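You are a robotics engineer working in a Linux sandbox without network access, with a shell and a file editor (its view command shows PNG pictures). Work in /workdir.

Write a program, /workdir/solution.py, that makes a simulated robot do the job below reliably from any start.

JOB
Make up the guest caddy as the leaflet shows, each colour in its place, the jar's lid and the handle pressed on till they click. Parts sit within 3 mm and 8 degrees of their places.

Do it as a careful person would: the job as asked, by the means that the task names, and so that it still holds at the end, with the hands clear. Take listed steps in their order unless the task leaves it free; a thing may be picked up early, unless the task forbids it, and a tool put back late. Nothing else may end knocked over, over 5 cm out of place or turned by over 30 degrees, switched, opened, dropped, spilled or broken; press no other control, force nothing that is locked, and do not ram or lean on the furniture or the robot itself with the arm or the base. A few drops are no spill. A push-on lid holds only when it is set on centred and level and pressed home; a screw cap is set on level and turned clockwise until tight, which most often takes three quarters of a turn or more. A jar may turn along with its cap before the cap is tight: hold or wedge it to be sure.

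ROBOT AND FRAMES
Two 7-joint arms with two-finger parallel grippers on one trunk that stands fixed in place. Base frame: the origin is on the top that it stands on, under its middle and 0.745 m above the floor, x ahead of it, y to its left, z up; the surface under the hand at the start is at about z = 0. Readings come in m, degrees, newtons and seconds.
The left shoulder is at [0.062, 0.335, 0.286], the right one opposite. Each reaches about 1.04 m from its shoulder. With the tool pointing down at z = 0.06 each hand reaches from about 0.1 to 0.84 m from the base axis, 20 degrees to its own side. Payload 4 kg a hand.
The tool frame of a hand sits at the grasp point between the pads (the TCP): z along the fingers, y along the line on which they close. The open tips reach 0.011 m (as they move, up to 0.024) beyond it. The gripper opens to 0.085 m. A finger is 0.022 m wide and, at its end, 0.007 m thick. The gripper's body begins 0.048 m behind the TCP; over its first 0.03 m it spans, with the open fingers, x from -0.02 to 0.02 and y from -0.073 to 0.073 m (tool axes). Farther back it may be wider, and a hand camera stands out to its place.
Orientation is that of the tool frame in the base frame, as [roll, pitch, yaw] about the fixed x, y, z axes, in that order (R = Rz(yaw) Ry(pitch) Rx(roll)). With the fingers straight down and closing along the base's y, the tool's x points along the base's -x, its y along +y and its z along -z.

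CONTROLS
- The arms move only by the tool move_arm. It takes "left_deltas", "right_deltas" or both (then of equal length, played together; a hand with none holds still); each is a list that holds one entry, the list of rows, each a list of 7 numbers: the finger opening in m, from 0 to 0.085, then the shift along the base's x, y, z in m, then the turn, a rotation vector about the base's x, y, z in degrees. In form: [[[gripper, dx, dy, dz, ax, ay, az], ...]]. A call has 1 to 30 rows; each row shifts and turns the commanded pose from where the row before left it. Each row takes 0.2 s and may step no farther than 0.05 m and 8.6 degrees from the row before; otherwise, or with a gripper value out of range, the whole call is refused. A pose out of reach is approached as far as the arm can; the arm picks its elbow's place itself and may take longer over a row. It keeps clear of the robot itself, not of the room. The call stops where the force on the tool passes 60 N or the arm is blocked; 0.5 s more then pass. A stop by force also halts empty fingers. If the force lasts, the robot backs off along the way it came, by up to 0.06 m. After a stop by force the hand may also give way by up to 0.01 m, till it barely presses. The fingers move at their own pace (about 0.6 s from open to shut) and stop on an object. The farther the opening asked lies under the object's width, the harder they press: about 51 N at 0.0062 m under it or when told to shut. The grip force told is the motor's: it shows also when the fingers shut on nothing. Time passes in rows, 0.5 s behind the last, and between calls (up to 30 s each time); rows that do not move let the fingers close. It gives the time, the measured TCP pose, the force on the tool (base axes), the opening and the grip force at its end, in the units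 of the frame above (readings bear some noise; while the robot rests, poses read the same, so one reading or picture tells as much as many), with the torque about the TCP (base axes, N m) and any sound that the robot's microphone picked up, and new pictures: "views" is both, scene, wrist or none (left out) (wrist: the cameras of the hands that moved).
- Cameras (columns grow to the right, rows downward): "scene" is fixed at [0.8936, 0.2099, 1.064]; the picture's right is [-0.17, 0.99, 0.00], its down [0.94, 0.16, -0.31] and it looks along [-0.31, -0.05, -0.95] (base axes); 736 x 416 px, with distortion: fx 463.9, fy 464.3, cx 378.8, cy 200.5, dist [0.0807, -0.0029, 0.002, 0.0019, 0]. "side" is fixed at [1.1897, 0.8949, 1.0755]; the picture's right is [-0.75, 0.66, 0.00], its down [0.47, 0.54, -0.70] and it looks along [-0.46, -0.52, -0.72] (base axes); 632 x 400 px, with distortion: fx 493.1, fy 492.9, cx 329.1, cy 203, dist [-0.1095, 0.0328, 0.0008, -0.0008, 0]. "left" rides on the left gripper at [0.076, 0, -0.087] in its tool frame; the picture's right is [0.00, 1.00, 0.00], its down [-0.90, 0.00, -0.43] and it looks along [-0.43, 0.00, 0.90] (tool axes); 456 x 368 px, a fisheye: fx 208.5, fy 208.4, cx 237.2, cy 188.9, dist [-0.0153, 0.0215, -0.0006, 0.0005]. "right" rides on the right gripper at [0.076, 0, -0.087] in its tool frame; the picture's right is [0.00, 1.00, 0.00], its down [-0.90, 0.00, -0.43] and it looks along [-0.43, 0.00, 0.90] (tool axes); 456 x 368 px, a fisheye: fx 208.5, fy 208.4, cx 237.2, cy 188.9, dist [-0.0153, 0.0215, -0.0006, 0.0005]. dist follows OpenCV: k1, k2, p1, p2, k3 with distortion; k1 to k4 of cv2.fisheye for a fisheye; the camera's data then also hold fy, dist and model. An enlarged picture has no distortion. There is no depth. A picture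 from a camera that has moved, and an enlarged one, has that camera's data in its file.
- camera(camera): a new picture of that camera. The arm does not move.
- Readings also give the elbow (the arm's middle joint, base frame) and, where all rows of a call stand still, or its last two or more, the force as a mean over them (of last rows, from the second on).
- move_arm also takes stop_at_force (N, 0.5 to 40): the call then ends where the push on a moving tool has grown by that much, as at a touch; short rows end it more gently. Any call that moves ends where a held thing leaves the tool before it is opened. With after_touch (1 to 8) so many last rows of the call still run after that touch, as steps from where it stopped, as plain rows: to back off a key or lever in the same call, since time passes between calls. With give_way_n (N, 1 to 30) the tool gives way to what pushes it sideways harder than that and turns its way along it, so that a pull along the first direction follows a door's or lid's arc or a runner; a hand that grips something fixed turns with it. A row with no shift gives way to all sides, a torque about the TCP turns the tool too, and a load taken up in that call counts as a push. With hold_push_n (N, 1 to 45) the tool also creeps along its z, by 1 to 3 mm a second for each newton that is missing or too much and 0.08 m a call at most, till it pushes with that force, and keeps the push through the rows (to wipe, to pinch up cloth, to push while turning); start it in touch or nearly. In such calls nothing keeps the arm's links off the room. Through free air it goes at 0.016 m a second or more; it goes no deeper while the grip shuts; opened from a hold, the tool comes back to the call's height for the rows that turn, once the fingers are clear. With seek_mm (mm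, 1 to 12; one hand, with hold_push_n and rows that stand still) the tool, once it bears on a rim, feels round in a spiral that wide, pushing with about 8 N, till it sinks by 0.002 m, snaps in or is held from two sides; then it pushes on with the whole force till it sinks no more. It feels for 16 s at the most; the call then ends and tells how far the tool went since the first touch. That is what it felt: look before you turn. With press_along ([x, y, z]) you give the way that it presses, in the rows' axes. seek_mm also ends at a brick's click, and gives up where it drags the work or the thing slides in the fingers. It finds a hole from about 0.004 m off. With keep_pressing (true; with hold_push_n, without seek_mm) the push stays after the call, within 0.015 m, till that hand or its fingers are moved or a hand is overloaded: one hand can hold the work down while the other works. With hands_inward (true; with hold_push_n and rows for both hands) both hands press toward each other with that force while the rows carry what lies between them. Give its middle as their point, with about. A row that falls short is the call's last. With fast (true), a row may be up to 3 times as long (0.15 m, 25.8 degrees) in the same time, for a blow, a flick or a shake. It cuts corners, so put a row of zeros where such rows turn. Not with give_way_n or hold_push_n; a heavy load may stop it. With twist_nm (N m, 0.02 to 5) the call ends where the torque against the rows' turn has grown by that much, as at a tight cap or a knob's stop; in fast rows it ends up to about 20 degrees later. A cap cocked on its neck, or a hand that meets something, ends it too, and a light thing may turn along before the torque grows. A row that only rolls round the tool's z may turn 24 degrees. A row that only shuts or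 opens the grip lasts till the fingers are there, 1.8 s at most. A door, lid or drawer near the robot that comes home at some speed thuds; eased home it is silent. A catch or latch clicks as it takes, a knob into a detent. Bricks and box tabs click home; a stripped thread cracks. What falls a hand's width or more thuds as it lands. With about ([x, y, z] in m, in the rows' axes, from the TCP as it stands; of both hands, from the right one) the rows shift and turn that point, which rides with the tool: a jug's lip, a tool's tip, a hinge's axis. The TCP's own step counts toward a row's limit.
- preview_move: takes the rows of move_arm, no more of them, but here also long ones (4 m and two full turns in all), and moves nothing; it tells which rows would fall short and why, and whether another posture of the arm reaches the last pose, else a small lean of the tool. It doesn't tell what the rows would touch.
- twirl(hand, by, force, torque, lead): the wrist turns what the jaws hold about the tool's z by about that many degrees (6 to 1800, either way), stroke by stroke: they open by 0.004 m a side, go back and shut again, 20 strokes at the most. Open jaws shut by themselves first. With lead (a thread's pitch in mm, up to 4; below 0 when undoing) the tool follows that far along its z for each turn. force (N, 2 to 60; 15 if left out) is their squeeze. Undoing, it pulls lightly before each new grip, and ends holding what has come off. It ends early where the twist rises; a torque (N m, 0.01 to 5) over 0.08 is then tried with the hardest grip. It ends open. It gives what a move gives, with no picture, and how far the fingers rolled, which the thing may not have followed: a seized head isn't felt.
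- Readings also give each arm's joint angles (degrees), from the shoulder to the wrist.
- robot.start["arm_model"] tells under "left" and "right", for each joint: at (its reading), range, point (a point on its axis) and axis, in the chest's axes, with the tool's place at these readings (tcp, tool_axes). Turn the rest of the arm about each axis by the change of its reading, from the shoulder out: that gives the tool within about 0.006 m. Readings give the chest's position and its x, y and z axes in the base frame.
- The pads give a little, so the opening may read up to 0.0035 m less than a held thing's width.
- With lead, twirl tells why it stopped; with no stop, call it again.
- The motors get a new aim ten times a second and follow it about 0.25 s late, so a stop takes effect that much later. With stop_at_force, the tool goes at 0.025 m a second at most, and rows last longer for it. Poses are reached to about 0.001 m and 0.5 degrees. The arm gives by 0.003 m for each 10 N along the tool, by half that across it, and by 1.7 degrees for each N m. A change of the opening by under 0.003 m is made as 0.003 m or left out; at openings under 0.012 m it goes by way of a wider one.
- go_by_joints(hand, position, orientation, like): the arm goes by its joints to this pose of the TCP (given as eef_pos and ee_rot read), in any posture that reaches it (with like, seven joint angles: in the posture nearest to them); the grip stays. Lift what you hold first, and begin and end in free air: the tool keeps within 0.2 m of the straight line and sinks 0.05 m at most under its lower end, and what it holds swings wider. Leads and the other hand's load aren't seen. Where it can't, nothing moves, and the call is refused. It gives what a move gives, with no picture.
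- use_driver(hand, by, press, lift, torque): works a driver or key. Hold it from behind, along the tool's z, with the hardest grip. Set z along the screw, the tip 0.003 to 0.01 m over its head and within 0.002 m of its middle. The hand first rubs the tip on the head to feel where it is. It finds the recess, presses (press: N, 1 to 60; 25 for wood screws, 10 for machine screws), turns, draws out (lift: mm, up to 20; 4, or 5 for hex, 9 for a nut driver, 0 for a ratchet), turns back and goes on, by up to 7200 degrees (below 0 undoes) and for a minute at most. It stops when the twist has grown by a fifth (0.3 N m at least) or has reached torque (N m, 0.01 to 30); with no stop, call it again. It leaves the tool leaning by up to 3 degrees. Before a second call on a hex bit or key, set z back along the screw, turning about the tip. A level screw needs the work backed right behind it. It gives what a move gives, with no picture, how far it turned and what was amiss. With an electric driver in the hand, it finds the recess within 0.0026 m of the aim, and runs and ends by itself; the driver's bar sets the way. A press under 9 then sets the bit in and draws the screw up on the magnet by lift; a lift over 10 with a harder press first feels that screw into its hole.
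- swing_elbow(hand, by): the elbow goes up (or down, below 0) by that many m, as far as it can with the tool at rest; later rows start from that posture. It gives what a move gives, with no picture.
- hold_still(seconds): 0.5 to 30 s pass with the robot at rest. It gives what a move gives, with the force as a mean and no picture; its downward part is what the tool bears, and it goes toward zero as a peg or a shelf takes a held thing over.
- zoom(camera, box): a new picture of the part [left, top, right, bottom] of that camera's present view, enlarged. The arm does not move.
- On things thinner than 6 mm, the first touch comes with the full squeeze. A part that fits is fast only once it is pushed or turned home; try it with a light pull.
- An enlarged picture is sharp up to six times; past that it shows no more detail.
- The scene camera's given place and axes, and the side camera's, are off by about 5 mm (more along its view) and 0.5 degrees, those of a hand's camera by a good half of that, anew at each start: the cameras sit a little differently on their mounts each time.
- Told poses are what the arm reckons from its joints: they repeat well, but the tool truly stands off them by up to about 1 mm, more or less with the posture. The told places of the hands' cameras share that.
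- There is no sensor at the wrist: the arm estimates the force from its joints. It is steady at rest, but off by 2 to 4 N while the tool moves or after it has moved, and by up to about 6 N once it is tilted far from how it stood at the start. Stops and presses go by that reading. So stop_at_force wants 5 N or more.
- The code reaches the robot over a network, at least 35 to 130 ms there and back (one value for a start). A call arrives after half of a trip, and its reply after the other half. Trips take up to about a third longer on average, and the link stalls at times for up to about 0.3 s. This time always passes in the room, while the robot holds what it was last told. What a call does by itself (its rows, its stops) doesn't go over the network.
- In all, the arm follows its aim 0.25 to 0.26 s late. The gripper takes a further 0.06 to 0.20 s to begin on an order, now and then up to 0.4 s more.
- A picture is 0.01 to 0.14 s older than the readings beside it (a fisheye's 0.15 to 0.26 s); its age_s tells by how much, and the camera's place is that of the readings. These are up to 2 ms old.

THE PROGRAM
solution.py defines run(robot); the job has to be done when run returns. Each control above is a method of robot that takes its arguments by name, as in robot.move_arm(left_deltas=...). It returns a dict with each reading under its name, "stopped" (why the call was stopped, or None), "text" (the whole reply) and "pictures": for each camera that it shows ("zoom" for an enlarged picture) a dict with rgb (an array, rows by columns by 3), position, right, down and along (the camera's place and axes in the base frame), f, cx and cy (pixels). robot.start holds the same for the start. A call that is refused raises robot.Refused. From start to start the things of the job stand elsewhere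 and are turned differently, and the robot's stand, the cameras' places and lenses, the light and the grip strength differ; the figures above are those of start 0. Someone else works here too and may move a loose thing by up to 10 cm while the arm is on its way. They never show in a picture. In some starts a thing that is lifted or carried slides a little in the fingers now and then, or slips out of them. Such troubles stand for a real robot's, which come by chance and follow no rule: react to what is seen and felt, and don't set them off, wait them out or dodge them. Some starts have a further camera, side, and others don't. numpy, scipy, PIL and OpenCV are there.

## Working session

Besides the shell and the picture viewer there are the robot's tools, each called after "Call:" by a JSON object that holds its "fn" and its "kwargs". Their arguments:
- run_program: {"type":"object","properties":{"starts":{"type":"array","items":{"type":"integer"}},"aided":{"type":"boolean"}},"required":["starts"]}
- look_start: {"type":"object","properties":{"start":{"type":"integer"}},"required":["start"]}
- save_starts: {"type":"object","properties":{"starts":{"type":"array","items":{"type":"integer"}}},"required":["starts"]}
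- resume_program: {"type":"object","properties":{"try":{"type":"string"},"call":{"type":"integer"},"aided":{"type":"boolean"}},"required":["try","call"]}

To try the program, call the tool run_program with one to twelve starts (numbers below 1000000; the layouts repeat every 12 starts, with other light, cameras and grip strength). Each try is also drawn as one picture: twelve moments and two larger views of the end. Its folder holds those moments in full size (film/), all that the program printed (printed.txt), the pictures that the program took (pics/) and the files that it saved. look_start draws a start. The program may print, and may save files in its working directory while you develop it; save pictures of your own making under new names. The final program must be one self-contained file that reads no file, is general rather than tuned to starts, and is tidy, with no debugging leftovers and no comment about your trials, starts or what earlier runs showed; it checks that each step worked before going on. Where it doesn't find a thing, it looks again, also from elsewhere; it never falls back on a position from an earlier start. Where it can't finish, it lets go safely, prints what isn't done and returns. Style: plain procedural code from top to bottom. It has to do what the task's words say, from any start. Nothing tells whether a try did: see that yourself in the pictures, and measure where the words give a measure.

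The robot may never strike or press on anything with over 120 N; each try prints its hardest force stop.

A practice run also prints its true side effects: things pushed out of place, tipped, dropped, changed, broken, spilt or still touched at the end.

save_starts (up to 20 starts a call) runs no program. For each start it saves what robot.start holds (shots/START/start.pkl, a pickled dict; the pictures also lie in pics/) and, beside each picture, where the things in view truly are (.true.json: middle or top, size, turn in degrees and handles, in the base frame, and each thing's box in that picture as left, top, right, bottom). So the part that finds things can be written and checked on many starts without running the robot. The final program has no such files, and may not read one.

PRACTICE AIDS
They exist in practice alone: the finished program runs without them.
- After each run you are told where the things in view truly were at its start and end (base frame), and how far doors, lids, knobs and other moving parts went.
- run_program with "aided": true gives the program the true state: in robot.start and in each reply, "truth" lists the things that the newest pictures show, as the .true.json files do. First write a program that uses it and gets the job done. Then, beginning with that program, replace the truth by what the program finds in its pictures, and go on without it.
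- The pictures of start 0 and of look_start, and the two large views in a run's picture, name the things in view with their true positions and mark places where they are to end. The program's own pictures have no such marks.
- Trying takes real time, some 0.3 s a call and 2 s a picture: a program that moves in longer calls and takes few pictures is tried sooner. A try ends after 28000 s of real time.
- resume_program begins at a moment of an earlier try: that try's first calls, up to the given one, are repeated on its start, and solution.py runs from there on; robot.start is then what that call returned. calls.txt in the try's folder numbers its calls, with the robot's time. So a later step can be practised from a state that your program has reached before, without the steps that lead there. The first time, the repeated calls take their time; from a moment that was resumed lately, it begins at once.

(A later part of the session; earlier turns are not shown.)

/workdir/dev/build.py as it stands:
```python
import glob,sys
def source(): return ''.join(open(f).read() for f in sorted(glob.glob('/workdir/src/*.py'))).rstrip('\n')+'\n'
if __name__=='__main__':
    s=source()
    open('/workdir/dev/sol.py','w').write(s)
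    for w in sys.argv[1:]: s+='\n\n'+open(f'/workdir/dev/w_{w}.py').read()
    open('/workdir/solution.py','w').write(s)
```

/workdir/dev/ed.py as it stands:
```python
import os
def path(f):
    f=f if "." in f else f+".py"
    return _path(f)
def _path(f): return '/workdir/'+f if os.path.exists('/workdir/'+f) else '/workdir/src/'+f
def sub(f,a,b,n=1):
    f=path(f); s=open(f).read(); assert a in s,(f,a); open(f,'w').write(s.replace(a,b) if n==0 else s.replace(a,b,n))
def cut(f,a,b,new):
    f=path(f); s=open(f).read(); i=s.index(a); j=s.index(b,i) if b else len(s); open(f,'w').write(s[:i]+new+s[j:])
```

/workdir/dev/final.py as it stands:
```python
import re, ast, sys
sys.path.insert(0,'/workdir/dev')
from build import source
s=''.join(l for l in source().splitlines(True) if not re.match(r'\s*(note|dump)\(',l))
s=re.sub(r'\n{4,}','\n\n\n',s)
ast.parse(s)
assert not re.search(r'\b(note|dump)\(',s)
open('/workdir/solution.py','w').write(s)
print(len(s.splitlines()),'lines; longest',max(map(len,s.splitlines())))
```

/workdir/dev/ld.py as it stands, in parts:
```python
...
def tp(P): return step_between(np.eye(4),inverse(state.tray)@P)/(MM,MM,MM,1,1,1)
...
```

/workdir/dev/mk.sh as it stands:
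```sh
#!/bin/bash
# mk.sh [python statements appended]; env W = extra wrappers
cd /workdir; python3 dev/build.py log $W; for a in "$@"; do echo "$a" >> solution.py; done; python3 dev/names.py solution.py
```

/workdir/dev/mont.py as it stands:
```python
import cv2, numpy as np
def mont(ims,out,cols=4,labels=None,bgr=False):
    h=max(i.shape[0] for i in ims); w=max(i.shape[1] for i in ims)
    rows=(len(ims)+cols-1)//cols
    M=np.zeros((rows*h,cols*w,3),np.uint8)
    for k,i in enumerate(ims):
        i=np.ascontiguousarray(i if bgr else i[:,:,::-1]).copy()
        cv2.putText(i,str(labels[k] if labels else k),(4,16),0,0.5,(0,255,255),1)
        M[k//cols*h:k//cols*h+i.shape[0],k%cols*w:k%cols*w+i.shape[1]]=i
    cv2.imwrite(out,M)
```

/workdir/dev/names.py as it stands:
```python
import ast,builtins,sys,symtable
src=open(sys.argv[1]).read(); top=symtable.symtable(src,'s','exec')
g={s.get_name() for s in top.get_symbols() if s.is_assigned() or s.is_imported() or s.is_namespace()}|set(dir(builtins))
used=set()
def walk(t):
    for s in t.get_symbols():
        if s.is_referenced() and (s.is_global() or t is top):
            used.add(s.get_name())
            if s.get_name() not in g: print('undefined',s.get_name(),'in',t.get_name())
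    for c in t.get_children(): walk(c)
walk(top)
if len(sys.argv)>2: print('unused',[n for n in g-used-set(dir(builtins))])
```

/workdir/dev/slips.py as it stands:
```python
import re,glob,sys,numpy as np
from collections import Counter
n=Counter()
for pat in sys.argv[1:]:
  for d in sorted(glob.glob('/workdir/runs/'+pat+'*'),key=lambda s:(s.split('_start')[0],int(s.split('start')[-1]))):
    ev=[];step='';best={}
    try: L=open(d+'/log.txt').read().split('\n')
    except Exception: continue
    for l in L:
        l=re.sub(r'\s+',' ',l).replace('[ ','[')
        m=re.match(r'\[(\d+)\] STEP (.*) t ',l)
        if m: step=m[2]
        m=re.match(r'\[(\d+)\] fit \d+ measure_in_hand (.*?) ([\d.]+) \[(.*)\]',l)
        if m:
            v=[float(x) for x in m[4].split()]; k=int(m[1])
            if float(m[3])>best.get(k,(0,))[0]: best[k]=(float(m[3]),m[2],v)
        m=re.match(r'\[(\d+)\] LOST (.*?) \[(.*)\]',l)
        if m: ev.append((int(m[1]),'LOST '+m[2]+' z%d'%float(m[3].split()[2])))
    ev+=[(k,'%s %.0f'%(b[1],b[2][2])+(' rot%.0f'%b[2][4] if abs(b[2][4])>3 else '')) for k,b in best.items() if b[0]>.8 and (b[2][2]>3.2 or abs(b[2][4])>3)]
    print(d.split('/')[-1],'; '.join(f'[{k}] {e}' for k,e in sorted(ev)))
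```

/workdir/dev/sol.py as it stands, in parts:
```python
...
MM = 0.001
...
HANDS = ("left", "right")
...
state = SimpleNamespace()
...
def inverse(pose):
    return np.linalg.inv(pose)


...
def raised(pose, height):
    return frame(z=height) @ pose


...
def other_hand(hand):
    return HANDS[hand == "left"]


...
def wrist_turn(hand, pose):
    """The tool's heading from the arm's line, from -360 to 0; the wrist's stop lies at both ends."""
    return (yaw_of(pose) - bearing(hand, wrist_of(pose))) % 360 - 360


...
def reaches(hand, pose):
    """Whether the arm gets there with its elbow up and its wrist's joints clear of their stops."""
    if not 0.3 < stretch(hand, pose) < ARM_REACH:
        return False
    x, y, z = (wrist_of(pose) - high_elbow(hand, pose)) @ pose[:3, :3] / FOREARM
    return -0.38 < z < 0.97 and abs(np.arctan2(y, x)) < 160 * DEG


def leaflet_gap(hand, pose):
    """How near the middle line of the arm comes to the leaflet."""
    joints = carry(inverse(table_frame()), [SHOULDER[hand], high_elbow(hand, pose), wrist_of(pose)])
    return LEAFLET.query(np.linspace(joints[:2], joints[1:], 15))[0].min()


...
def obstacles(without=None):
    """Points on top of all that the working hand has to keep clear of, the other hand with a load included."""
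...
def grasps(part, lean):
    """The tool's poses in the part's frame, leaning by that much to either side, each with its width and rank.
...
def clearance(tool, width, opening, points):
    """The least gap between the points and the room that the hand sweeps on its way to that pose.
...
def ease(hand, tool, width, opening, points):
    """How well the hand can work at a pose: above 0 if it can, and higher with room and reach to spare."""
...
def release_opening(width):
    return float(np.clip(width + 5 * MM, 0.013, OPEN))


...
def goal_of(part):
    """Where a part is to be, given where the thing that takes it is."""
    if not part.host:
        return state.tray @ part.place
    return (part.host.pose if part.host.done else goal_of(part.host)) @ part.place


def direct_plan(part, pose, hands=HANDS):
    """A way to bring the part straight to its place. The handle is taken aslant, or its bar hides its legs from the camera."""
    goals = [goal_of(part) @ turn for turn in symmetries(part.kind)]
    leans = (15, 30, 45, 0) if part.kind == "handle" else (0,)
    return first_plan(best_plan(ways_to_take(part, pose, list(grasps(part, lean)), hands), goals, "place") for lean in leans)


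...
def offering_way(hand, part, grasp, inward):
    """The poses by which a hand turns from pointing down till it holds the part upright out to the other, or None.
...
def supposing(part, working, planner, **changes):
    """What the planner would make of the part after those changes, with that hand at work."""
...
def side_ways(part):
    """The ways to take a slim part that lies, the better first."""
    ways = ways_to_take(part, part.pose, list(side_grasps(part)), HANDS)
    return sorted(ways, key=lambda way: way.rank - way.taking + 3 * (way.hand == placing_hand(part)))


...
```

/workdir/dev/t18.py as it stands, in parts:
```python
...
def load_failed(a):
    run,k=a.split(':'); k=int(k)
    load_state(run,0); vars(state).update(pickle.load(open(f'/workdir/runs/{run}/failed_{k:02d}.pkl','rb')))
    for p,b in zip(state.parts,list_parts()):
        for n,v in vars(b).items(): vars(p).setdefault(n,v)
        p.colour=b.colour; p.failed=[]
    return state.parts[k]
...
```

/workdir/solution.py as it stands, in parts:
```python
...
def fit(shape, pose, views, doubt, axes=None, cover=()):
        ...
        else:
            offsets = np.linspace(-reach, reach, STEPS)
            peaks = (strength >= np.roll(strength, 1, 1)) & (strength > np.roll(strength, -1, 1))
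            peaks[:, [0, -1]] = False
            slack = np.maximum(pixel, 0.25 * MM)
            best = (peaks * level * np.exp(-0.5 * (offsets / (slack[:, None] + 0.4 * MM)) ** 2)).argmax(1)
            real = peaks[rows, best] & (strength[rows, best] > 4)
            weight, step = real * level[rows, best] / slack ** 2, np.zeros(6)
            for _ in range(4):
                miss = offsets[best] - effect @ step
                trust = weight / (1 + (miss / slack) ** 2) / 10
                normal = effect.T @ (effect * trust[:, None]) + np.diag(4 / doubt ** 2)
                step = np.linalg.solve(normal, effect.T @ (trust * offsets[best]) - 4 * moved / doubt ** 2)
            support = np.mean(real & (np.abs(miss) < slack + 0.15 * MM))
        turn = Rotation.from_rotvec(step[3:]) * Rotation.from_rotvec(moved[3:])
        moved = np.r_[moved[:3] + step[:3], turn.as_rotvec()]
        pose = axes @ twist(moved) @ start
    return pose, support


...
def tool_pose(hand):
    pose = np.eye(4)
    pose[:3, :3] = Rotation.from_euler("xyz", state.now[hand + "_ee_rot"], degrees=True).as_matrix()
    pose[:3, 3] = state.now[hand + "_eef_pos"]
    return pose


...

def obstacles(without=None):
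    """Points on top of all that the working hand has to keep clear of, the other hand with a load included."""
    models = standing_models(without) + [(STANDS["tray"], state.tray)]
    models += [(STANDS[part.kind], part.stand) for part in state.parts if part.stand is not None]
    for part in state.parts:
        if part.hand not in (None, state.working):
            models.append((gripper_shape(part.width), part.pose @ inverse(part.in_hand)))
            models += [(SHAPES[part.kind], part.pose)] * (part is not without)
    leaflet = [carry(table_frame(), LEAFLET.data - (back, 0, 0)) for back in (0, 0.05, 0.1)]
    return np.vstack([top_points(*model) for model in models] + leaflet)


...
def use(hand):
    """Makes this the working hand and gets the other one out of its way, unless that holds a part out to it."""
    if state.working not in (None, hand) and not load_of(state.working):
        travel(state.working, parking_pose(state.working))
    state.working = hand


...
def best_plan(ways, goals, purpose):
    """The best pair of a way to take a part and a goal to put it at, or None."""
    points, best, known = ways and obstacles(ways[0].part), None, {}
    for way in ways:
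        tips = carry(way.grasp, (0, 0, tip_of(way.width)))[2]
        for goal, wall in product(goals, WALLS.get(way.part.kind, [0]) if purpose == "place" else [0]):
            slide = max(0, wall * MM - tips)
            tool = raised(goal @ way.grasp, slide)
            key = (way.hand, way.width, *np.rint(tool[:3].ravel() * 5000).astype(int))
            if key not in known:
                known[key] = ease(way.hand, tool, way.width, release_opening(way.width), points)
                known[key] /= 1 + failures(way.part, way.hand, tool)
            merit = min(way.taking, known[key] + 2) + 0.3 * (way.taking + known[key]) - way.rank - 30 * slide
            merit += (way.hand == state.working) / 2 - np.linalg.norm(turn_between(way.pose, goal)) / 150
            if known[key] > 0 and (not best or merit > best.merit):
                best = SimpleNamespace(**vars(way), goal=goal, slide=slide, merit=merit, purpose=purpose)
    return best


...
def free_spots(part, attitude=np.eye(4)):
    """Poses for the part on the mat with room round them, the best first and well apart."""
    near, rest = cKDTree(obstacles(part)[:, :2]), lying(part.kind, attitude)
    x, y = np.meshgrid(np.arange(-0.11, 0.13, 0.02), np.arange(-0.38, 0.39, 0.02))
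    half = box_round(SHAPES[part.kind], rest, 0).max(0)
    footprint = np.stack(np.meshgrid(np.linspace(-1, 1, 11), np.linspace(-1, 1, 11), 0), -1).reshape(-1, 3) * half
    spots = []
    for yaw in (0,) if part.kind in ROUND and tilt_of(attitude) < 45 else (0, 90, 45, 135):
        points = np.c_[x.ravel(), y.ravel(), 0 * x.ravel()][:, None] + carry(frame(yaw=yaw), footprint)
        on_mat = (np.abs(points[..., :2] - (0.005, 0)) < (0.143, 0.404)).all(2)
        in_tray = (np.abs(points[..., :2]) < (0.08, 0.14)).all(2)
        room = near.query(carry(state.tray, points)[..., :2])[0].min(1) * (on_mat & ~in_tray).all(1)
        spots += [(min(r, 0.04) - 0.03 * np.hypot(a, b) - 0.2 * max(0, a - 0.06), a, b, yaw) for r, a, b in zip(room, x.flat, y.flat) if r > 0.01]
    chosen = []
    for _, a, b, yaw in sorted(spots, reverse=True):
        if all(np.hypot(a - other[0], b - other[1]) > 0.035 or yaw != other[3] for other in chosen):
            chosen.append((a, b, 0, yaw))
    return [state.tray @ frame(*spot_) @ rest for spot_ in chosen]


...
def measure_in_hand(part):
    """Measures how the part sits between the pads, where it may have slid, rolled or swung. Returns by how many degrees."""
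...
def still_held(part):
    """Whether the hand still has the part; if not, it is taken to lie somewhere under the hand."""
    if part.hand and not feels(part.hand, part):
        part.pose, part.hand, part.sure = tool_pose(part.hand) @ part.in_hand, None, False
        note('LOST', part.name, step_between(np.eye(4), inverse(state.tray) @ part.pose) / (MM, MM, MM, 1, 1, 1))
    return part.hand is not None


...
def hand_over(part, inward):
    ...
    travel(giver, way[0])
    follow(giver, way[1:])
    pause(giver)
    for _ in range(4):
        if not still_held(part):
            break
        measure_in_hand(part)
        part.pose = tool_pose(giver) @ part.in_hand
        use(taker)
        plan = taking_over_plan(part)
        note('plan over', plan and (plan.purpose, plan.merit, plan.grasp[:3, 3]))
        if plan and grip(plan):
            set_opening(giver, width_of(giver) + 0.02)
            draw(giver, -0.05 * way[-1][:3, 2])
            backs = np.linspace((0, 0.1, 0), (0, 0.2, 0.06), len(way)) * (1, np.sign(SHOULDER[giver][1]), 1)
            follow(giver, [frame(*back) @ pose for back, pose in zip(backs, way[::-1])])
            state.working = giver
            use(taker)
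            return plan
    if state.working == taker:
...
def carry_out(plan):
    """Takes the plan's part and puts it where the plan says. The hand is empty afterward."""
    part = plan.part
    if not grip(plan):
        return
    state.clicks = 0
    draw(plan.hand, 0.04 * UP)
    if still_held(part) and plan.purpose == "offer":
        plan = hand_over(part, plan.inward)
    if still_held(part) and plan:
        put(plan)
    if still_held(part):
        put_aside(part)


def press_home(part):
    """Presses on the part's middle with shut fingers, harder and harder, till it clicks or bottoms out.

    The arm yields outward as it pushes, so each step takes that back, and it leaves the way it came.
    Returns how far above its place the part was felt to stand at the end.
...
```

```bash
cd /workdir; python3 dev/slips.py 015 019 025 026 027 028 2>&1 | cut -c1-200; grep -h -B6 "LOST" runs/0{19,25,26,27,28}_*/log.txt | grep -E "LOST|left the tool|grip [0-9]" | cut -c1-140
```

```text
015_start1 
015_start2 
015_start4 
015_start5 
015_start6 
015_start9 
019_start12 [166] short divider 10 rot-10
019_start13 
019_start14 [329] bottle 14
019_start15 
019_start16 [284] LOST green bottle z37
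019_start17 
019_start18 [322] LOST green bottle z34
019_start19 
019_start20 [137] LOST right short divider z83
019_start21 
019_start22 [217] LOST toothbrush block z40; [239] brush block 4
019_start23 [310] bottle 17
025_start15 [185] LOST left bottle block z161; [203] LOST left bottle block z38; [256] bottle block 5
025_start16 [260] brush block 5; [367] bottle 5; [424] bottle 4
025_start17 
025_start18 [218] long divider 12; [276] long divider 11; [323] long divider 11; [378] long divider 11; [527] long divider 11; [714] LOST long divider z27
025_start19 [149] long divider 12
025_start20 [400] bottle 4; [617] LOST teal toothbrush z100; [698] brush 6 rot5; [823] LOST teal toothbrush z23; [925] brush -10 rot-11
026_start16 [349] LOST left bottle block z159; [459] LOST soap dish z61
026_start18 [285] brush block 4; [727] LOST handle z25; [776] handle 5
026_start20 
026_start24 [246] LOST right bottle block z62
026_start25 
026_start26 
027_start27 [723] handle 4
027_start28 [547] LOST jar z61
028_start29 
028_start30 
028_start31 [214] LOST right bottle block z48
028_start32 
028_start33 
028_start34 
[283] grip 26.7 17.7
[284]   ! move_arm ['stopped in row 6 (left hand): the held thing left the tool']
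[284] LOST green bottle [ -39.55 -201.41   37.93   -0.06    0.11   -0.36]
[321] grip 26.9 17.6
[322]   ! move_arm ['stopped in row 6 (left hand): the held thing left the tool']
[322] LOST green bottle [ -62.82 -365.59   34.8    -0.13    0.1    -0.1 ]
[134] grip 5.9 41.5
[136]   ! move_arm ['stopped in row 7 (left hand): the held thing left the tool']
[137] LOST right short divider [ 45.76 191.63  83.75   0.11  -0.09  24.38]
[216] grip 57.8 30.4
[217]   ! move_arm ['stopped in row 6 (left hand): the held thing left the tool']
[217] LOST toothbrush block [-109.11 -305.05   40.48    0.02    0.09   -0.28]
[182] grip 57.6 37.2
[184]   ! move_arm ['heard: thud', 'stopped in row 5 (left hand): the held thing left the tool']
[185] LOST left bottle block [ -91.93 -178.8   161.54    0.21    0.1     0.05]
[202] grip 57.6 37.8
[203]   ! move_arm ['stopped in row 6 (left hand): the held thing left the tool']
[203] LOST left bottle block [-103.07 -204.43   38.91    0.28   -0.1    -0.25]
[713]   ! move_arm ['stopped in row 5 (right hand): the held thing left the tool']
[714] LOST long divider [122.42  -0.44  27.62   0.08   0.02  -0.06]
[614] grip 10.1 31.5
[616]   ! move_arm ['heard: thud', 'stopped in row 9 (left hand): the held thing left the tool']
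[617] LOST teal toothbrush [-78.71 175.82 100.41  -0.07  -0.07   0.26]
[822] grip 9.2 32.0
[823]   ! move_arm ['stopped in row 2 (right hand): the held thing left the tool']
[823] LOST teal toothbrush [ -40.26 -233.68   23.4    44.44  100.87   95.11]
[346] grip 57.5 37.5
[348]   ! move_arm ['heard: thud', 'stopped in row 5 (left hand): the held thing left the tool']
[349] LOST left bottle block [ -99.45 -189.77  159.83   -0.22    0.21    0.12]
[456] grip 82.1 37.1
[459]   ! move_arm ['stopped in row 2 (left hand): the held thing left the tool']
[459] LOST soap dish [ 33.56 -78.8   61.65   0.03  -0.09   0.02]
[726] grip 18.1 18.1
[727]   ! move_arm ['stopped in row 4 (left hand): the held thing left the tool']
[727] LOST handle [-123.21    1.49   25.28   -0.02    0.13   -0.49]
[243] grip 57.6 19.7
[245]   ! move_arm ['stopped in row 13 (left hand): the held thing left the tool']
[246] LOST right bottle block [-33.4   79.84  62.14   0.26   0.19   0.09]
[544] grip 54.5 23.7
[546]   ! move_arm ['stopped in row 6 (left hand): the held thing left the tool']
[547] LOST jar [ 14.08 183.93  61.26   0.11  -0.22   0.23]
[210] grip 57.8 24.2
[213]   ! move_arm ['stopped in row 12 (left hand): the held thing left the tool']
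[214] LOST right bottle block [ 109.7  -198.79   48.01   -0.02   -0.14   -0.04]
```

```bash
cat /tmp/bash_jobs.1000/e7836ccc3aa6/stdout | cut -c1-190; cat /tmp/bash_jobs.1000/e7836ccc3aa6/stderr
```

```text
029_start1010:12 red toothbrush [ 19. -20.  56.  83.  43.  43.] tilt 90 axes [[0.57, 0.82, 0.01], [-0.0, -0.01, 1.0], [0.82, -0.57, -0.0]]
   -> None 547
029_start1010:18 handle [-236.   -4.    1.   -3.   90.    4.] tilt 90 axes [[0.0, 0.01, -1.0], [-0.08, 1.0, 0.0], [1.0, 0.08, 0.01]]
   -> None 2
029_start1011:11 teal toothbrush [-108.  -28.    6.   75.   62.  -84.] tilt 86 axes [[-0.07, -0.05, -1.0], [0.97, -0.25, -0.05], [-0.24, -0.97, 0.06]]
   -> None 52
029_start1017:1 left short divider [  77. -245.   11.    0.  122.    0.] tilt 122 axes [[-0.52, 0.0, -0.85], [0.0, 1.0, 0.0], [0.85, 0.0, -0.52]]
   -> None 2
[485] STEP teal toothbrush t 792.0 real 1023
[485] plan teal toothbrush place left 0.0092 0.0222 15.7842
[492]    fit 72 grip brush 0.94 [ 0.46  1.55  0.1   0.05  0.1  -0.92]
[500] grip 10.1 33.4
[503] DROP teal toothbrush
[503] LOST teal toothbrush [-119.7   343.77   40.72   -0.07    0.03   -0.13]
[507]    fit 73 look_round brush 0.96 [-0.5  -0.28  0.08 -0.1  -0.01 -0.27]
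[507] find_again teal toothbrush 0.9621 [-119.91  344.19   -0.48   -0.17   -0.03   -0.11]
[507]    TRUE teal toothbrush [-117.72  343.39   63.44] tilt 0 ('tilt', 0, 'miss', array([ 0.7,  1. , -0.1]))
[507] plan teal toothbrush place left 0.0092 0.0222 15.7876
[514]    fit 74 grip brush 0.95 [ 0.32  0.12  0.21  0.1   0.16 -0.23]
[520] grip 10.1 23.8
[522]   ! move_arm ['heard: thud']
[524] DROP teal toothbrush
[525] LOST teal toothbrush [-85.14 199.73 100.81  -0.37   0.23  -0.23]
[547] dump round 1 teal toothbrush
[547] find_again teal toothbrush 0.8964 [ -87.41  246.34    6.13  -55.87   95.51 -101.29]
[547]    TRUE teal toothbrush [-37.79 203.28   4.62] tilt 90 ('tilt', 91, 'miss', array([-1.1,  1.5,  1. ]))
[547] plan teal toothbrush rest left 0.01 0.023 14.4759
[556]    fit 75 grip brush 0.76 [ 0.32  0.08  0.14  0.03 -0.14  0.04]
[556]    fit 76 grip brush 0.76 [ 0.32  0.1   0.09  0.15 -0.53  0.04]
[559] grip 10.1 26.9
[564]    fit 77 measure_in_hand brush 0.77 [ 0.15 -1.3  -0.15  0.37  0.44  0.27]
[564]    fit 78 measure_in_hand brush 0.79 [ 0.07 -1.29 -0.11  0.4   0.85  0.26]
[570]   ! move_arm ['stopped in row 17 (left hand): touch']
[570] put teal toothbrush short 1.4781 slide 0.0 off [-0.01 -0.04  1.48  0.06  0.15 -0.21] [-0.1, 0.0, -0.6]
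[574]    fit 79 look_after brush 0.82 [-0.31  0.06 -0.03  0.03 -0.07 -0.09]
[574]    fit 80 look_after brush 0.82 [-0.42  0.12 -0.61  0.22 -0.55 -0.07]
[574] plan teal toothbrush offer right 0.01 0.023 9.8676
[586]    fit 81 grip brush 0.79 [-1.35 -1.4  -0.08  0.07 -0.14 -0.1 ]
[586]    fit 82 grip brush 0.68 [ -0.07   0.16  -0.33  -0.02  -0.13 -11.31]
[586]    fit 83 grip brush 0.82 [-1.39 -1.44 -0.33  0.26 -0.53 -0.05]
[586]    fit 84 grip brush 0.68 [ -0.08   0.16  -0.28  -0.01  -0.12 -11.41]
[591] grip 10.1 26.4
[594]    fit 85 measure_in_hand brush 0.84 [-0.14  0.42 -0.01  0.2   0.23  0.93]
[594]    fit 86 measure_in_hand brush 0.85 [-0.18  0.43  0.37  0.21  0.66  0.91]
[602]    fit 87 measure_in_hand brush 0.82 [ 0.87 -0.68  0.52  0.16 -0.4  -0.09]
[602]    fit 88 measure_in_hand brush 0.83 [ 0.88 -0.64  2.42  0.14  0.41 -0.1 ]
[602] plan over ('place', np.float64(15.700916236350704), array([ 0.  , -0.  ,  0.13]))
[606]    fit 89 grip brush 0.97 [1.25 1.44 0.14 0.18 0.13 6.43]
[607]    fit 90 measure_in_hand brush 0.83 [ 0.08 -0.07  0.26  0.09 -0.13 -0.01]
[607]    fit 91 measure_in_hand brush 0.86 [ 0.07 -0.06  1.54  0.07  0.5  -0.01]
[607] plan over ('place', np.float64(15.700327494058376), array([ 0.  , -0.  ,  0.13]))
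[610]    fit 92 grip brush 0.97 [1.54 1.42 0.1  0.3  0.18 6.4 ]
[611]    fit 93 measure_in_hand brush 0.84 [-0.03  0.02  0.15  0.07 -0.03  0.02]
[611]    fit 94 measure_in_hand brush 0.82 [-0.04  0.01  1.05  0.05  0.51  0.04]
[611] plan over ('place', np.float64(15.69981357821109), array([ 0.  , -0.  ,  0.13]))
[614]    fit 95 grip brush 0.98 [1.48 1.13 0.17 0.3  0.16 6.65]
[615]    fit 96 measure_in_hand brush 0.88 [ 0.02 -0.05  0.12  0.08  0.05  0.03]
[615] plan over ('place', np.float64(15.699158745330937), array([ 0.  , -0.  ,  0.13]))
[618]    fit 97 grip brush 0.97 [1.66 0.94 0.2  0.26 0.12 6.57]
[626]   ! move_arm ['stopped in row 26 (right hand): touch']
[630]    fit 98 look_after brush 0.79 [ 0.13 -0.65 -0.01  0.05  0.03  0.2 ]
[630]    fit 99 look_after brush 0.79 [ 0.09 -0.87  0.78  0.46  0.24  0.32]
[630] plan teal toothbrush offer right 0.01 0.023 9.9494
[637]    fit 100 grip brush 0.79 [-0.18 -0.41 -0.04  0.11  0.08  0.1 ]
[637]    fit 101 grip brush 0.78 [-0.23 -0.48  0.09  0.47  0.28  0.11]
[642] grip 10.1 25.9
[645]    fit 102 measure_in_hand brush 0.81 [-0.22 -0.12 -0.08  0.16  0.16  0.73]
[645]    fit 103 measure_in_hand brush 0.81 [-0.31 -0.14 -0.47  0.19  0.37  0.72]
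[652]    fit 104 measure_in_hand brush 0.84 [ 1.11 -0.07  0.2   0.11 -0.13  0.1 ]
[652]    fit 105 measure_in_hand brush 0.82 [ 1.11 -0.06  0.91  0.12  0.19  0.09]
[652] plan over ('place', np.float64(15.696615469612357), array([ 0.  , -0.  ,  0.13]))
[656]    fit 106 grip brush 0.97 [1.32 0.66 0.23 0.17 0.1  6.52]
[657]    fit 107 measure_in_hand brush 0.86 [-0.01  0.01  0.09  0.08  0.01  0.05]
[657]    fit 108 measure_in_hand brush 0.86 [-0.01  0.03  0.48  0.07  0.26  0.03]
[657] plan over ('place', np.float64(15.695982362576993), array([ 0.  , -0.  ,  0.13]))
[660]    fit 109 grip brush 0.97 [1.22 0.69 0.22 0.15 0.1  6.26]
[661]    fit 110 measure_in_hand brush 0.84 [-0.05 -0.07  0.04  0.06  0.02 -0.02]
[661]    fit 111 measure_in_hand brush 0.85 [-0.04 -0.07  0.47  0.06  0.23 -0.02]
```

View /workdir/dev/a.png

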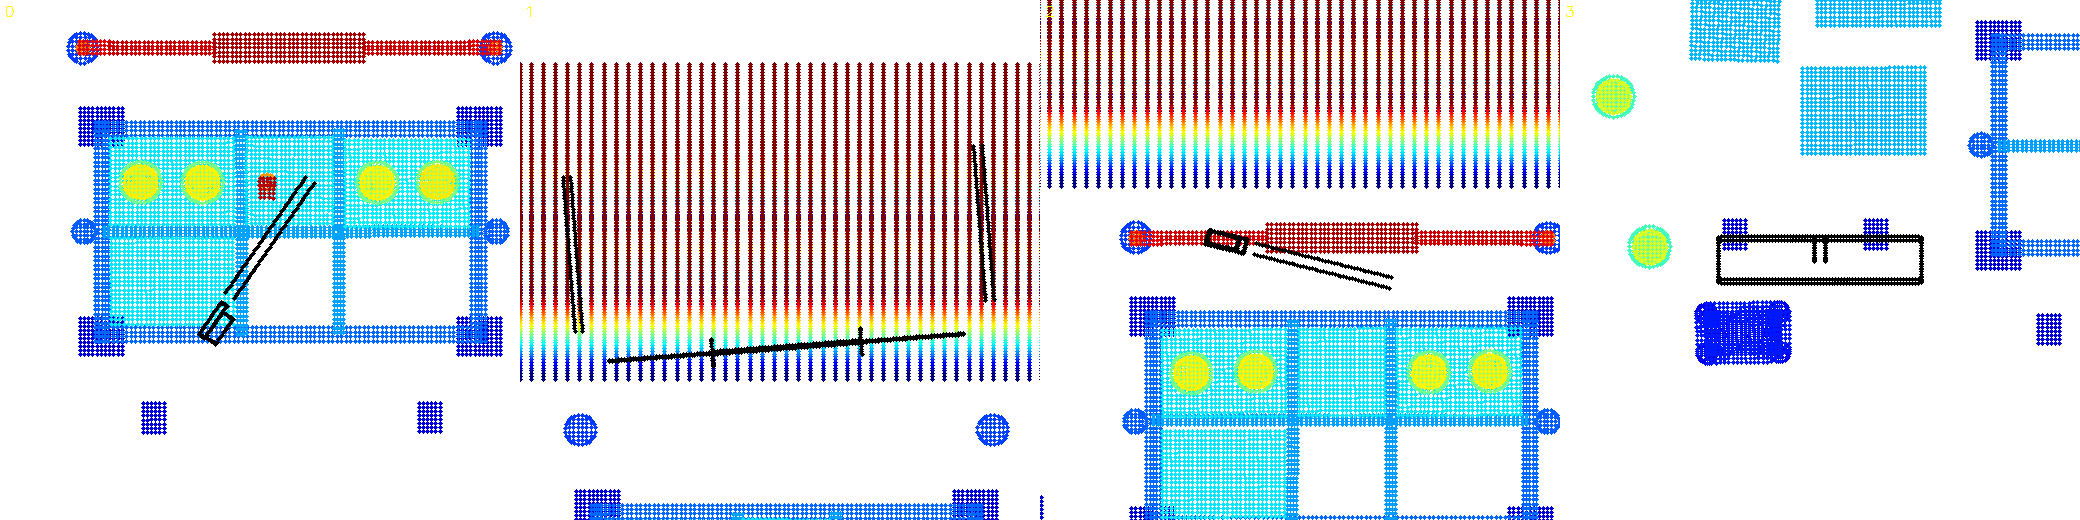

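```bash
cd /workdir/dev; cat > /tmp/v.py <<'EOF'
import sys; sys.path.insert(0,'/workdir/dev')
from t18 import *
part=load_failed('029_start1010:12')
for p in state.parts: print(p.name,p.done,p.pose is not None and tp(p.pose).round(1))
t=time.time(); print('stand',direct_plan(part,part.stand) is not None,time.time()-t)
t=time.time(); W=side_ways(part); print(len(W),[(w.hand,round(w.taking,1),w.rank) for w in W[:8]],time.time()-t)
pts=obstacles(part)
for g,w,r in grasps(part,0):
    for h in HANDS: T=goal_of(part)@g; print(h,ease(h,T,w,release_opening(w),pts),clearance(T,w,release_opening(w),pts),wrist_turn(h,T),reaches(h,T),leaflet_gap(h,T))
EOF
python3 /tmp/v.py; awk '/STEP teal/{f=1} /STEP jar t/{f=0} f' ../runs/029_start1010/log.txt | grep -v "search\|mould\|doubted" | cut -c1-150 | head -40
```

```text
long divider True [ 0.   0.5  6.3  0.1 -0.   0.1]
left short divider True [  0.8 -32.3   6.5   0.1  -0.1  90.2]
right short divider True [ 0.1 32.3  6.2  0.1 -0.1 90. ]
left bottle block True [-33.2 -78.9   5.8  -0.   -0.    0. ]
right bottle block True [-32.2  77.8   7.2   0.1  -0.    0.2]
toothbrush block True [-34.   -0.4   5.7   0.1  -0.   -0.2]
soap dish True [ 33.2 -78.7   5.9   0.1  -0.    0.1]
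green bottle True [-33.  -99.7   6.4   0.1  -0.   -0.2]
yellow bottle True [-32.6 -58.3   5.8   0.1  -0.    0. ]
blue bottle True [-32.5  58.    6.1   0.1  -0.   -0. ]
pink bottle True [-33.1  98.3   7.3   0.1  -0.    0.2]
teal toothbrush True [-33.1 -15.3   5.6   0.1  -0.   -0.4]
red toothbrush False [-35.2  13.8  56.1  82.8  42.9  43.4]
jar False [-10.1 324.2   0.8   0.1   0.2   0. ]
soap False [ 122.7 -275.7   -0.4    0.3   -0.2   48.2]
jar's lid False [116.8 239.8   0.3  -0.1  -0.2   0. ]
orange carton False [135.5 317.9   0.6  -0.   -0.    3.4]
white carton False [-23.4 195.7   0.5   0.    0.   -0.1]
handle False [-122.3   -0.8    0.5   -0.    -0.1   -0. ]
stand True 0.03708624839782715
94 [('right', np.float64(9.9), 1.75), ('right', np.float64(9.8), 1.75), ('right', np.float64(9.8), 1.75), ('right', np.float64(9.6), 1.75), ('right', np.float64(9.6), 2.0), ('right', np.float64(9.6), 2.0), ('right', np.float64(9.1), 1.5), ('right', np.float64(9.0), 1.5)] 5.241366386413574
left -1.0 0.0070907023517290425 -11.81274318528233 False 0.18387668554425435
right 7.912167615240119 0.0070907023517290425 -92.1676152401185 True 0.2798134977500492
left 7.988187256814718 0.0070907023517289315 -191.81274318528233 True 0.18387668554425435
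right 7.907832384759882 0.0070907023517289315 -272.1676152401185 True 0.27981349775004927
[536] STEP teal toothbrush t 824.0 real 1101
[536] plan teal toothbrush place left 0.0092 0.0222 15.7633
[543]    fit 80 grip brush 0.95 [ 0.68  0.95  0.19  0.09  0.03 -1.36]
[549] grip 10.0 30.9
[554]    fit 81 measure_in_hand brush 0.92 [-0.31 -0.79  0.33 -0.36 -0.13 -0.07]
[555]    fit 82 measure_hosts tray 0.91 [-0.19  0.29 -0.34 -0.02  0.   -0.02]
[556]    fit 83 measure_hosts brush block 0.99 [-0.32 -0.62 -0.44  0.   -0.02 -0.04]
[556]    fit 84 measure_hosts brush block 0.98 [-0.51 -0.45 -0.37 -0.   -0.02 -0.17]
[562] put teal toothbrush short 0.421 slide 0.0 off [ 0.21  0.01  0.42 -0.28  0.09 -0.09] [-1.3, -0.6, 4.3]
[566]    fit 85 look_after brush 0.94 [ 0.03  0.17 -0.11  0.1   0.17 -0.06]
[566] PLACE teal toothbrush True [ 0.75 -0.61  0.31] in tray [-33.08 -15.27   5.94]
[566] STEP red toothbrush t 866.2 real 1153
[566] plan red toothbrush place left 0.0092 0.0222 15.0859
[574]    fit 86 grip brush 0.95 [ 0.6   1.34 -0.17  0.17  0.03 -1.24]
[579] grip 10.0 28.0
[582]   ! move_arm ['heard: thud']
[584] DROP red toothbrush
[585] LOST red toothbrush [-33.32  14.07  71.25  -0.18  -0.33  -0.07]
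[589]    fit 87 look_round brush 0.24 [ 0.71  0.51  0.01 -1.96  0.91  4.84]
[589]    fit 88 look_round brush 0.27 [ 2.26  2.96 -0.09 -0.2   0.18 -6.03]
[601] dump round 1 red toothbrush
[601] find_again red toothbrush 0.9312 [-35.23  13.77  56.09  82.76  42.94  43.38]
[601]    TRUE red toothbrush [ 20.58 -20.56  55.24] tilt 90 ('tilt', 90, 'miss', array([-0.9,  1.4,  0.6]))
[601] FAILED red toothbrush there is no way to take the red toothbrush
```

```bash
cd /workdir/dev; cat > /tmp/v.py <<'EOF'
import sys; sys.path.insert(0,'/workdir/dev')
from t18 import *
part=load_failed('029_start1010:12')
W=side_ways(part)
def info(way):
    out=[]
    for inward in (90,110,70):
        poses,ih=offering_way(way.hand,part,way.grasp,inward),inverse(way.grasp)
        out.append(0 if not poses else 2 if supposing(part,other_hand(way.hand),taking_over_plan,hand=way.hand,width=way.width,in_hand=ih,pose=poses[-1]@ih) else 1)
    return out
t=time.time()
for w in W[:50:2]: print(w.hand,round(w.taking,1),w.rank,(w.grasp[:3,3]/MM).round(),w.grasp[:3,2].round(2),w.grasp[:3,0].round(2),info(w))
print(time.time()-t)
EOF
python3 /tmp/v.py
```

```text
right 9.9 1.75 [ 5. 18. 54.] [-0.24 -0.87 -0.42] [ 0.11  0.41 -0.91] [1, 1, 1]
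right 9.8 1.75 [ 6. 20. 62.] [-0.26 -0.96  0.  ] [-0. -0. -1.] [1, 1, 1]
right 9.6 2.0 [10. 16. 54.] [-0.46 -0.78 -0.42] [ 0.21  0.36 -0.91] [1, 1, 1]
right 9.1 1.5 [ 8. 13. 62.] [-0.51 -0.86  0.  ] [-0. -0. -1.] [1, 1, 1]
right 8.8 1.5 [ 0. 21. 62.] [-0.01 -1.    0.  ] [-0. -0. -1.] [1, 1, 1]
right 8.6 1.5 [ 0. 21. 62.] [-0.01 -1.    0.  ] [0. 0. 1.] [0, 1, 0]
right 8.8 1.75 [ 5. 18. 54.] [-0.24 -0.87 -0.42] [ 0.11  0.41 -0.91] [1, 1, 1]
right 8.5 1.5 [ 0. 21. 62.] [-0.01 -1.    0.  ] [0. 0. 1.] [0, 1, 0]
right 8.7 1.75 [ 6. 20. 62.] [-0.26 -0.96  0.  ] [-0. -0. -1.] [1, 1, 1]
right 9.7 3.0 [10. 16. 71.] [-0.46 -0.78 -0.42] [ 0.21  0.36 -0.91] [1, 1, 1]
right 8.6 2.0 [10. 16. 54.] [-0.46 -0.78 -0.42] [ 0.21  0.36 -0.91] [1, 1, 1]
right 8.1 1.5 [ 8. 13. 62.] [-0.51 -0.86  0.  ] [-0. -0. -1.] [1, 1, 1]
right 8.0 2.0 [11. 18. 62.] [-0.51 -0.86  0.  ] [-0. -0. -1.] [1, 1, 1]
right 6.8 1.0 [11. 18. 45.] [-0.51 -0.86  0.  ] [-0. -0. -1.] [1, 1, 1]
right 8.6 3.0 [10. 16. 71.] [-0.46 -0.78 -0.42] [ 0.21  0.36 -0.91] [1, 1, 1]
right 7.0 1.5 [ 0. 19. 54.] [-0.01 -0.91 -0.42] [ 0.    0.42 -0.91] [1, 1, 1]
left 9.9 1.75 [ 6. 20. 62.] [-0.26 -0.96  0.  ] [0. 0. 1.] [0, 1, 0]
right 6.6 1.5 [ 0. 19. 54.] [-0.01 -0.91 -0.42] [ 0.    0.42 -0.91] [1, 1, 1]
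right 6.1 1.25 [ 4. 15. 62.] [-0.26 -0.96  0.  ] [-0. -0. -1.] [1, 1, 1]
right 6.2 1.5 [ 7. 12. 52.] [-0.46 -0.78 -0.42] [-0.21 -0.36  0.91] [1, 1, 1]
right 6.0 1.25 [ 4. 15. 62.] [-0.26 -0.96  0.  ] [0. 0. 1.] [0, 1, 0]
right 7.4 2.75 [ 5. 18. 71.] [-0.24 -0.87 -0.42] [ 0.11  0.41 -0.91] [1, 1, 1]
left 9.4 1.75 [ 5. 18. 54.] [-0.24 -0.87 -0.42] [-0.11 -0.41  0.91] [1, 1, 1]
left 8.9 1.5 [ 0. 21. 62.] [-0.01 -1.    0.  ] [0. 0. 1.] [0, 1, 0]
left 9.2 2.0 [11. 18. 62.] [-0.51 -0.86  0.  ] [-0. -0. -1.] [1, 1, 0]
3.5363099575042725
```

```bash
cd /workdir/dev; cat > /tmp/v.py <<'EOF'
import sys; sys.path.insert(0,'/workdir/dev')
from t18 import *
part=load_failed('029_start1010:12')
W=side_ways(part)
for way in (W[2],W[26]):
  for inward in (90,70,110):
    poses,ih=offering_way(way.hand,part,way.grasp,inward),inverse(way.grasp)
    def dbgp(part):
        pts=obstacles(part); h=state.working
        for g,w,r in grasps(part,0):
            for nm,P in (('take',part.pose),('goal',goal_of(part))):
                T=P@g; print(inward,nm,h,round(ease(h,T,w,w+.006,pts),1),round(clearance(T,w,w+.006,pts)/MM,1),round(wrist_turn(h,T)),reaches(h,T),reaches(h,raised(T,.06)),round(leaflet_gap(h,T),3),T[:3,3])
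    supposing(part,'left',dbgp,hand=way.hand,width=way.width,in_hand=ih,pose=poses[-1]@ih)
EOF
python3 /tmp/v.py
```

```text
90 take left 8.0 10.0 -136 True True 0.213 [0.42 0.14 0.37]
90 goal left -1.0 -46.0 -12 False False 0.184 [0.45 0.08 0.15]
90 take left 7.4 10.0 -316 True True 0.213 [0.42 0.14 0.37]
90 goal left -1.0 -46.0 -192 True True 0.184 [0.45 0.08 0.15]
70 take left 8.0 10.0 -156 True True 0.212 [0.43 0.14 0.37]
70 goal left -1.0 -45.0 -12 False False 0.184 [0.45 0.08 0.15]
70 take left 7.1 10.0 -336 True True 0.212 [0.43 0.14 0.37]
70 goal left -1.0 -45.0 -192 True True 0.184 [0.45 0.08 0.15]
110 take left 7.9 10.0 -116 True True 0.214 [0.41 0.14 0.37]
110 goal left -1.0 -44.1 -12 False False 0.184 [0.45 0.08 0.15]
110 take left 7.8 10.0 -296 True True 0.214 [0.41 0.14 0.37]
110 goal left -1.0 -44.1 -192 True True 0.184 [0.45 0.08 0.15]
90 take left 7.9 10.0 -121 True True 0.213 [0.42 0.14 0.38]
90 goal left -1.0 -46.0 -12 False False 0.184 [0.45 0.08 0.15]
90 take left 7.7 10.0 -301 True True 0.213 [0.42 0.14 0.38]
90 goal left -1.0 -46.0 -192 True True 0.184 [0.45 0.08 0.15]
70 take left 8.0 10.0 -141 True True 0.212 [0.43 0.14 0.38]
70 goal left -1.0 -45.0 -12 False False 0.184 [0.45 0.08 0.15]
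70 take left 7.3 10.0 -321 True True 0.212 [0.43 0.14 0.38]
70 goal left -1.0 -45.0 -192 True True 0.184 [0.45 0.08 0.15]
110 take left 7.9 10.0 -101 True True 0.214 [0.41 0.14 0.38]
110 goal left -1.0 -44.1 -12 False False 0.184 [0.45 0.08 0.15]
110 take left 7.9 10.0 -281 True True 0.214 [0.41 0.14 0.38]
110 goal left -1.0 -44.1 -192 True True 0.184 [0.45 0.08 0.15]
```

```bash
cd /workdir; cat > /tmp/e.py <<'EOF'
import sys; sys.path.insert(0,'/workdir/dev')
from ed import *
sub('30_motion','''def obstacles(without=None):
    """Points on top of all that the working hand has to keep clear of, the other hand with a load included."""''','''def obstacles(without=None, later=False):
    """Points on top of all that the working hand has to keep clear of: now also the other hand with a load, but not later."""''')
sub('30_motion','''        if part.hand not in (None, state.working):''','''        if part.hand not in (None, state.working) and not later:''')
sub('40_plan','''ways and obstacles(ways[0].part), None''','''ways and obstacles(ways[0].part, True), None''')
sub('40_plan','''cKDTree(obstacles(part)[:, :2])''','''cKDTree(obstacles(part, True)[:, :2])''')
sub('50_job','''    for _ in range(4):
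        if not still_held(part):
            break
        measure_in_hand(part)
        part.pose = tool_pose(giver) @ part.in_hand
        use(taker)
''','''    if still_held(part):
        measure_in_hand(part)
        part.pose = tool_pose(giver) @ part.in_hand
    for _ in range(4):
        if not still_held(part):
            break
        use(taker)
''')
sub('50_job','''            use(taker)
            return plan
''','''            use(taker)
            return plan
        part.in_hand = inverse(tool_pose(giver)) @ part.pose
''')
EOF
python3 /tmp/e.py; dev/mk.sh; cd dev; timeout 300 python3 t18.py 029_start1010:12; cd ..; python3 dev/final.py; python3 dev/names.py solution.py
```

```text
029_start1010:12 red toothbrush [ 19. -20.  56.  83.  43.  43.] tilt 90 axes [[0.57, 0.82, 0.01], [-0.0, -0.01, 1.0], [0.82, -0.57, -0.0]]
   -> ('red toothbrush', 'offer', 'right', np.float64(9.876209485769477)) 5
2089 lines; longest 146
```

Call:
{"fn": "run_program", "kwargs": {"starts": [35,36]}}

```text
start 35: the program ran to its end; ended at 1173 s after 749 calls; force stops 0; side effects: none; picture: runs/033_start35/film.png
truly, at the start (base frame, m): long divider middle [0.668, 0.21, 0.029], turned 90.0 degrees; short divider middle [0.605, -0.045, 0.029], turned 90.0 degrees; short divider middle [0.605, 0.465, 0.029], turned 90.0 degrees; bottle block middle [0.437, 0.005, 0.034], turned 90.0 degrees; bottle block middle [0.437, 0.415, 0.034], turned 90.0 degrees; toothbrush block middle [0.468, -0.095, 0.034], turned -133.0 degrees; soap dish middle [0.545, -0.011, 0.034], turned -4.0 degrees; lavender soap middle [0.657, -0.084, 0.023], turned 140.0 degrees; travel shampoo bottle middle [0.604, -0.174, 0.054], turned -52.0 degrees; travel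 conditioner bottle middle [0.557, 0.554, 0.054], turned -123.0 degrees; travel body wash bottle middle [0.416, -0.168, 0.054], turned 64.0 degrees; travel lotion bottle middle [0.511, -0.177, 0.054], turned -43.0 degrees; travel toothbrush middle [0.428, 0.554, 0.076], turned 90.0 degrees; travel toothbrush middle [0.478, 0.602, 0.076], turned 90.0 degrees; bath cap carton middle [0.437, 0.502, 0.047], turned 90.0 degrees; nail kit carton middle [0.522, 0.406, 0.047], turned 90.0 degrees
truly, at the end (base frame, m): long divider middle [0.545, 0.21, 0.035], turned 90.0 degrees; short divider middle [0.545, 0.177, 0.035], turned 0.0 degrees; short divider middle [0.545, 0.243, 0.035], turned 180.0 degrees; bottle block middle [0.512, 0.132, 0.04], turned 90.0 degrees; bottle block middle [0.512, 0.289, 0.04], turned 90.0 degrees; toothbrush block middle [0.511, 0.21, 0.04], turned -90.0 degrees; soap dish middle [0.579, 0.131, 0.04], turned 90.0 degrees; lavender soap middle [0.579, 0.132, 0.067], turned 90.0 degrees; travel shampoo bottle middle [0.512, 0.112, 0.06], turned -56.0 degrees; travel conditioner bottle middle [0.512, 0.153, 0.06], turned -121.0 degrees; travel body wash bottle middle [0.512, 0.267, 0.06], turned 63.0 degrees; travel lotion bottle middle [0.512, 0.309, 0.06], turned -45.0 degrees; travel toothbrush middle [0.515, 0.195, 0.082], turned 90.0 degrees; travel toothbrush middle [0.515, 0.226, 0.082], turned 90.0 degrees; bath cap carton middle [0.579, 0.269, 0.053], turned 90.0 degrees; nail kit carton middle [0.579, 0.31, 0.053], turned 90.0 degrees

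start 36: the program ran to its end; ended at 1271 s after 781 calls; force stops 0; side effects: none; picture: runs/033_start36/film.png
truly, at the start (base frame, m): long divider middle [0.668, 0.21, 0.029], turned 90.0 degrees; short divider middle [0.605, -0.045, 0.029], turned 90.0 degrees; short divider middle [0.605, 0.465, 0.029], turned 90.0 degrees; bottle block middle [0.437, 0.005, 0.034], turned 90.0 degrees; bottle block middle [0.437, 0.415, 0.034], turned 90.0 degrees; toothbrush block middle [0.437, -0.095, 0.034], turned 90.0 degrees; soap dish middle [0.667, -0.11, 0.034], turned 174.0 degrees; lavender soap middle [0.665, -0.03, 0.023], turned 90.0 degrees; travel shampoo bottle middle [0.562, -0.194, 0.054], turned 146.0 degrees; travel conditioner bottle middle [0.688, 0.553, 0.054], turned 137.0 degrees; travel body wash bottle middle [0.644, -0.179, 0.054], turned -74.0 degrees; travel lotion bottle middle [0.492, -0.188, 0.054], turned -65.0 degrees; travel toothbrush middle [0.428, 0.554, 0.076], turned 90.0 degrees; travel toothbrush middle [0.478, 0.602, 0.076], turned 90.0 degrees; bath cap carton middle [0.437, 0.502, 0.047], turned 90.0 degrees; nail kit carton middle [0.522, 0.406, 0.047], turned 90.0 degrees
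truly, at the end (base frame, m): long divider middle [0.546, 0.21, 0.035], turned 90.0 degrees; short divider middle [0.546, 0.177, 0.035], turned 180.0 degrees; short divider middle [0.546, 0.243, 0.035], turned 0.0 degrees; bottle block middle [0.512, 0.131, 0.04], turned 91.0 degrees; bottle block middle [0.513, 0.288, 0.04], turned 91.0 degrees; toothbrush block middle [0.511, 0.21, 0.04], turned 90.0 degrees; soap dish middle [0.579, 0.131, 0.04], turned -89.0 degrees; lavender soap middle [0.58, 0.131, 0.067], turned 90.0 degrees; travel shampoo bottle middle [0.512, 0.111, 0.06], turned 146.0 degrees; travel conditioner bottle middle [0.512, 0.152, 0.06], turned 135.0 degrees; travel body wash bottle middle [0.513, 0.268, 0.06], turned -74.0 degrees; travel lotion bottle middle [0.513, 0.308, 0.06], turned -66.0 degrees; travel toothbrush middle [0.515, 0.195, 0.082], turned 91.0 degrees; travel toothbrush middle [0.514, 0.224, 0.082], turned 90.0 degrees; bath cap carton middle [0.579, 0.268, 0.053], turned 90.0 degrees; nail kit carton middle [0.579, 0.309, 0.053], turned 90.0 degrees
```

```bash
cd /workdir; cat runs/033_start3[56]/printed.txt; W=stress dev/mk.sh "RATES={'brush':.5,'handle':.6,'long divider':.5,'short divider':.4,'jar':.4,'lid':.4}"
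```

```text
(no output)
```

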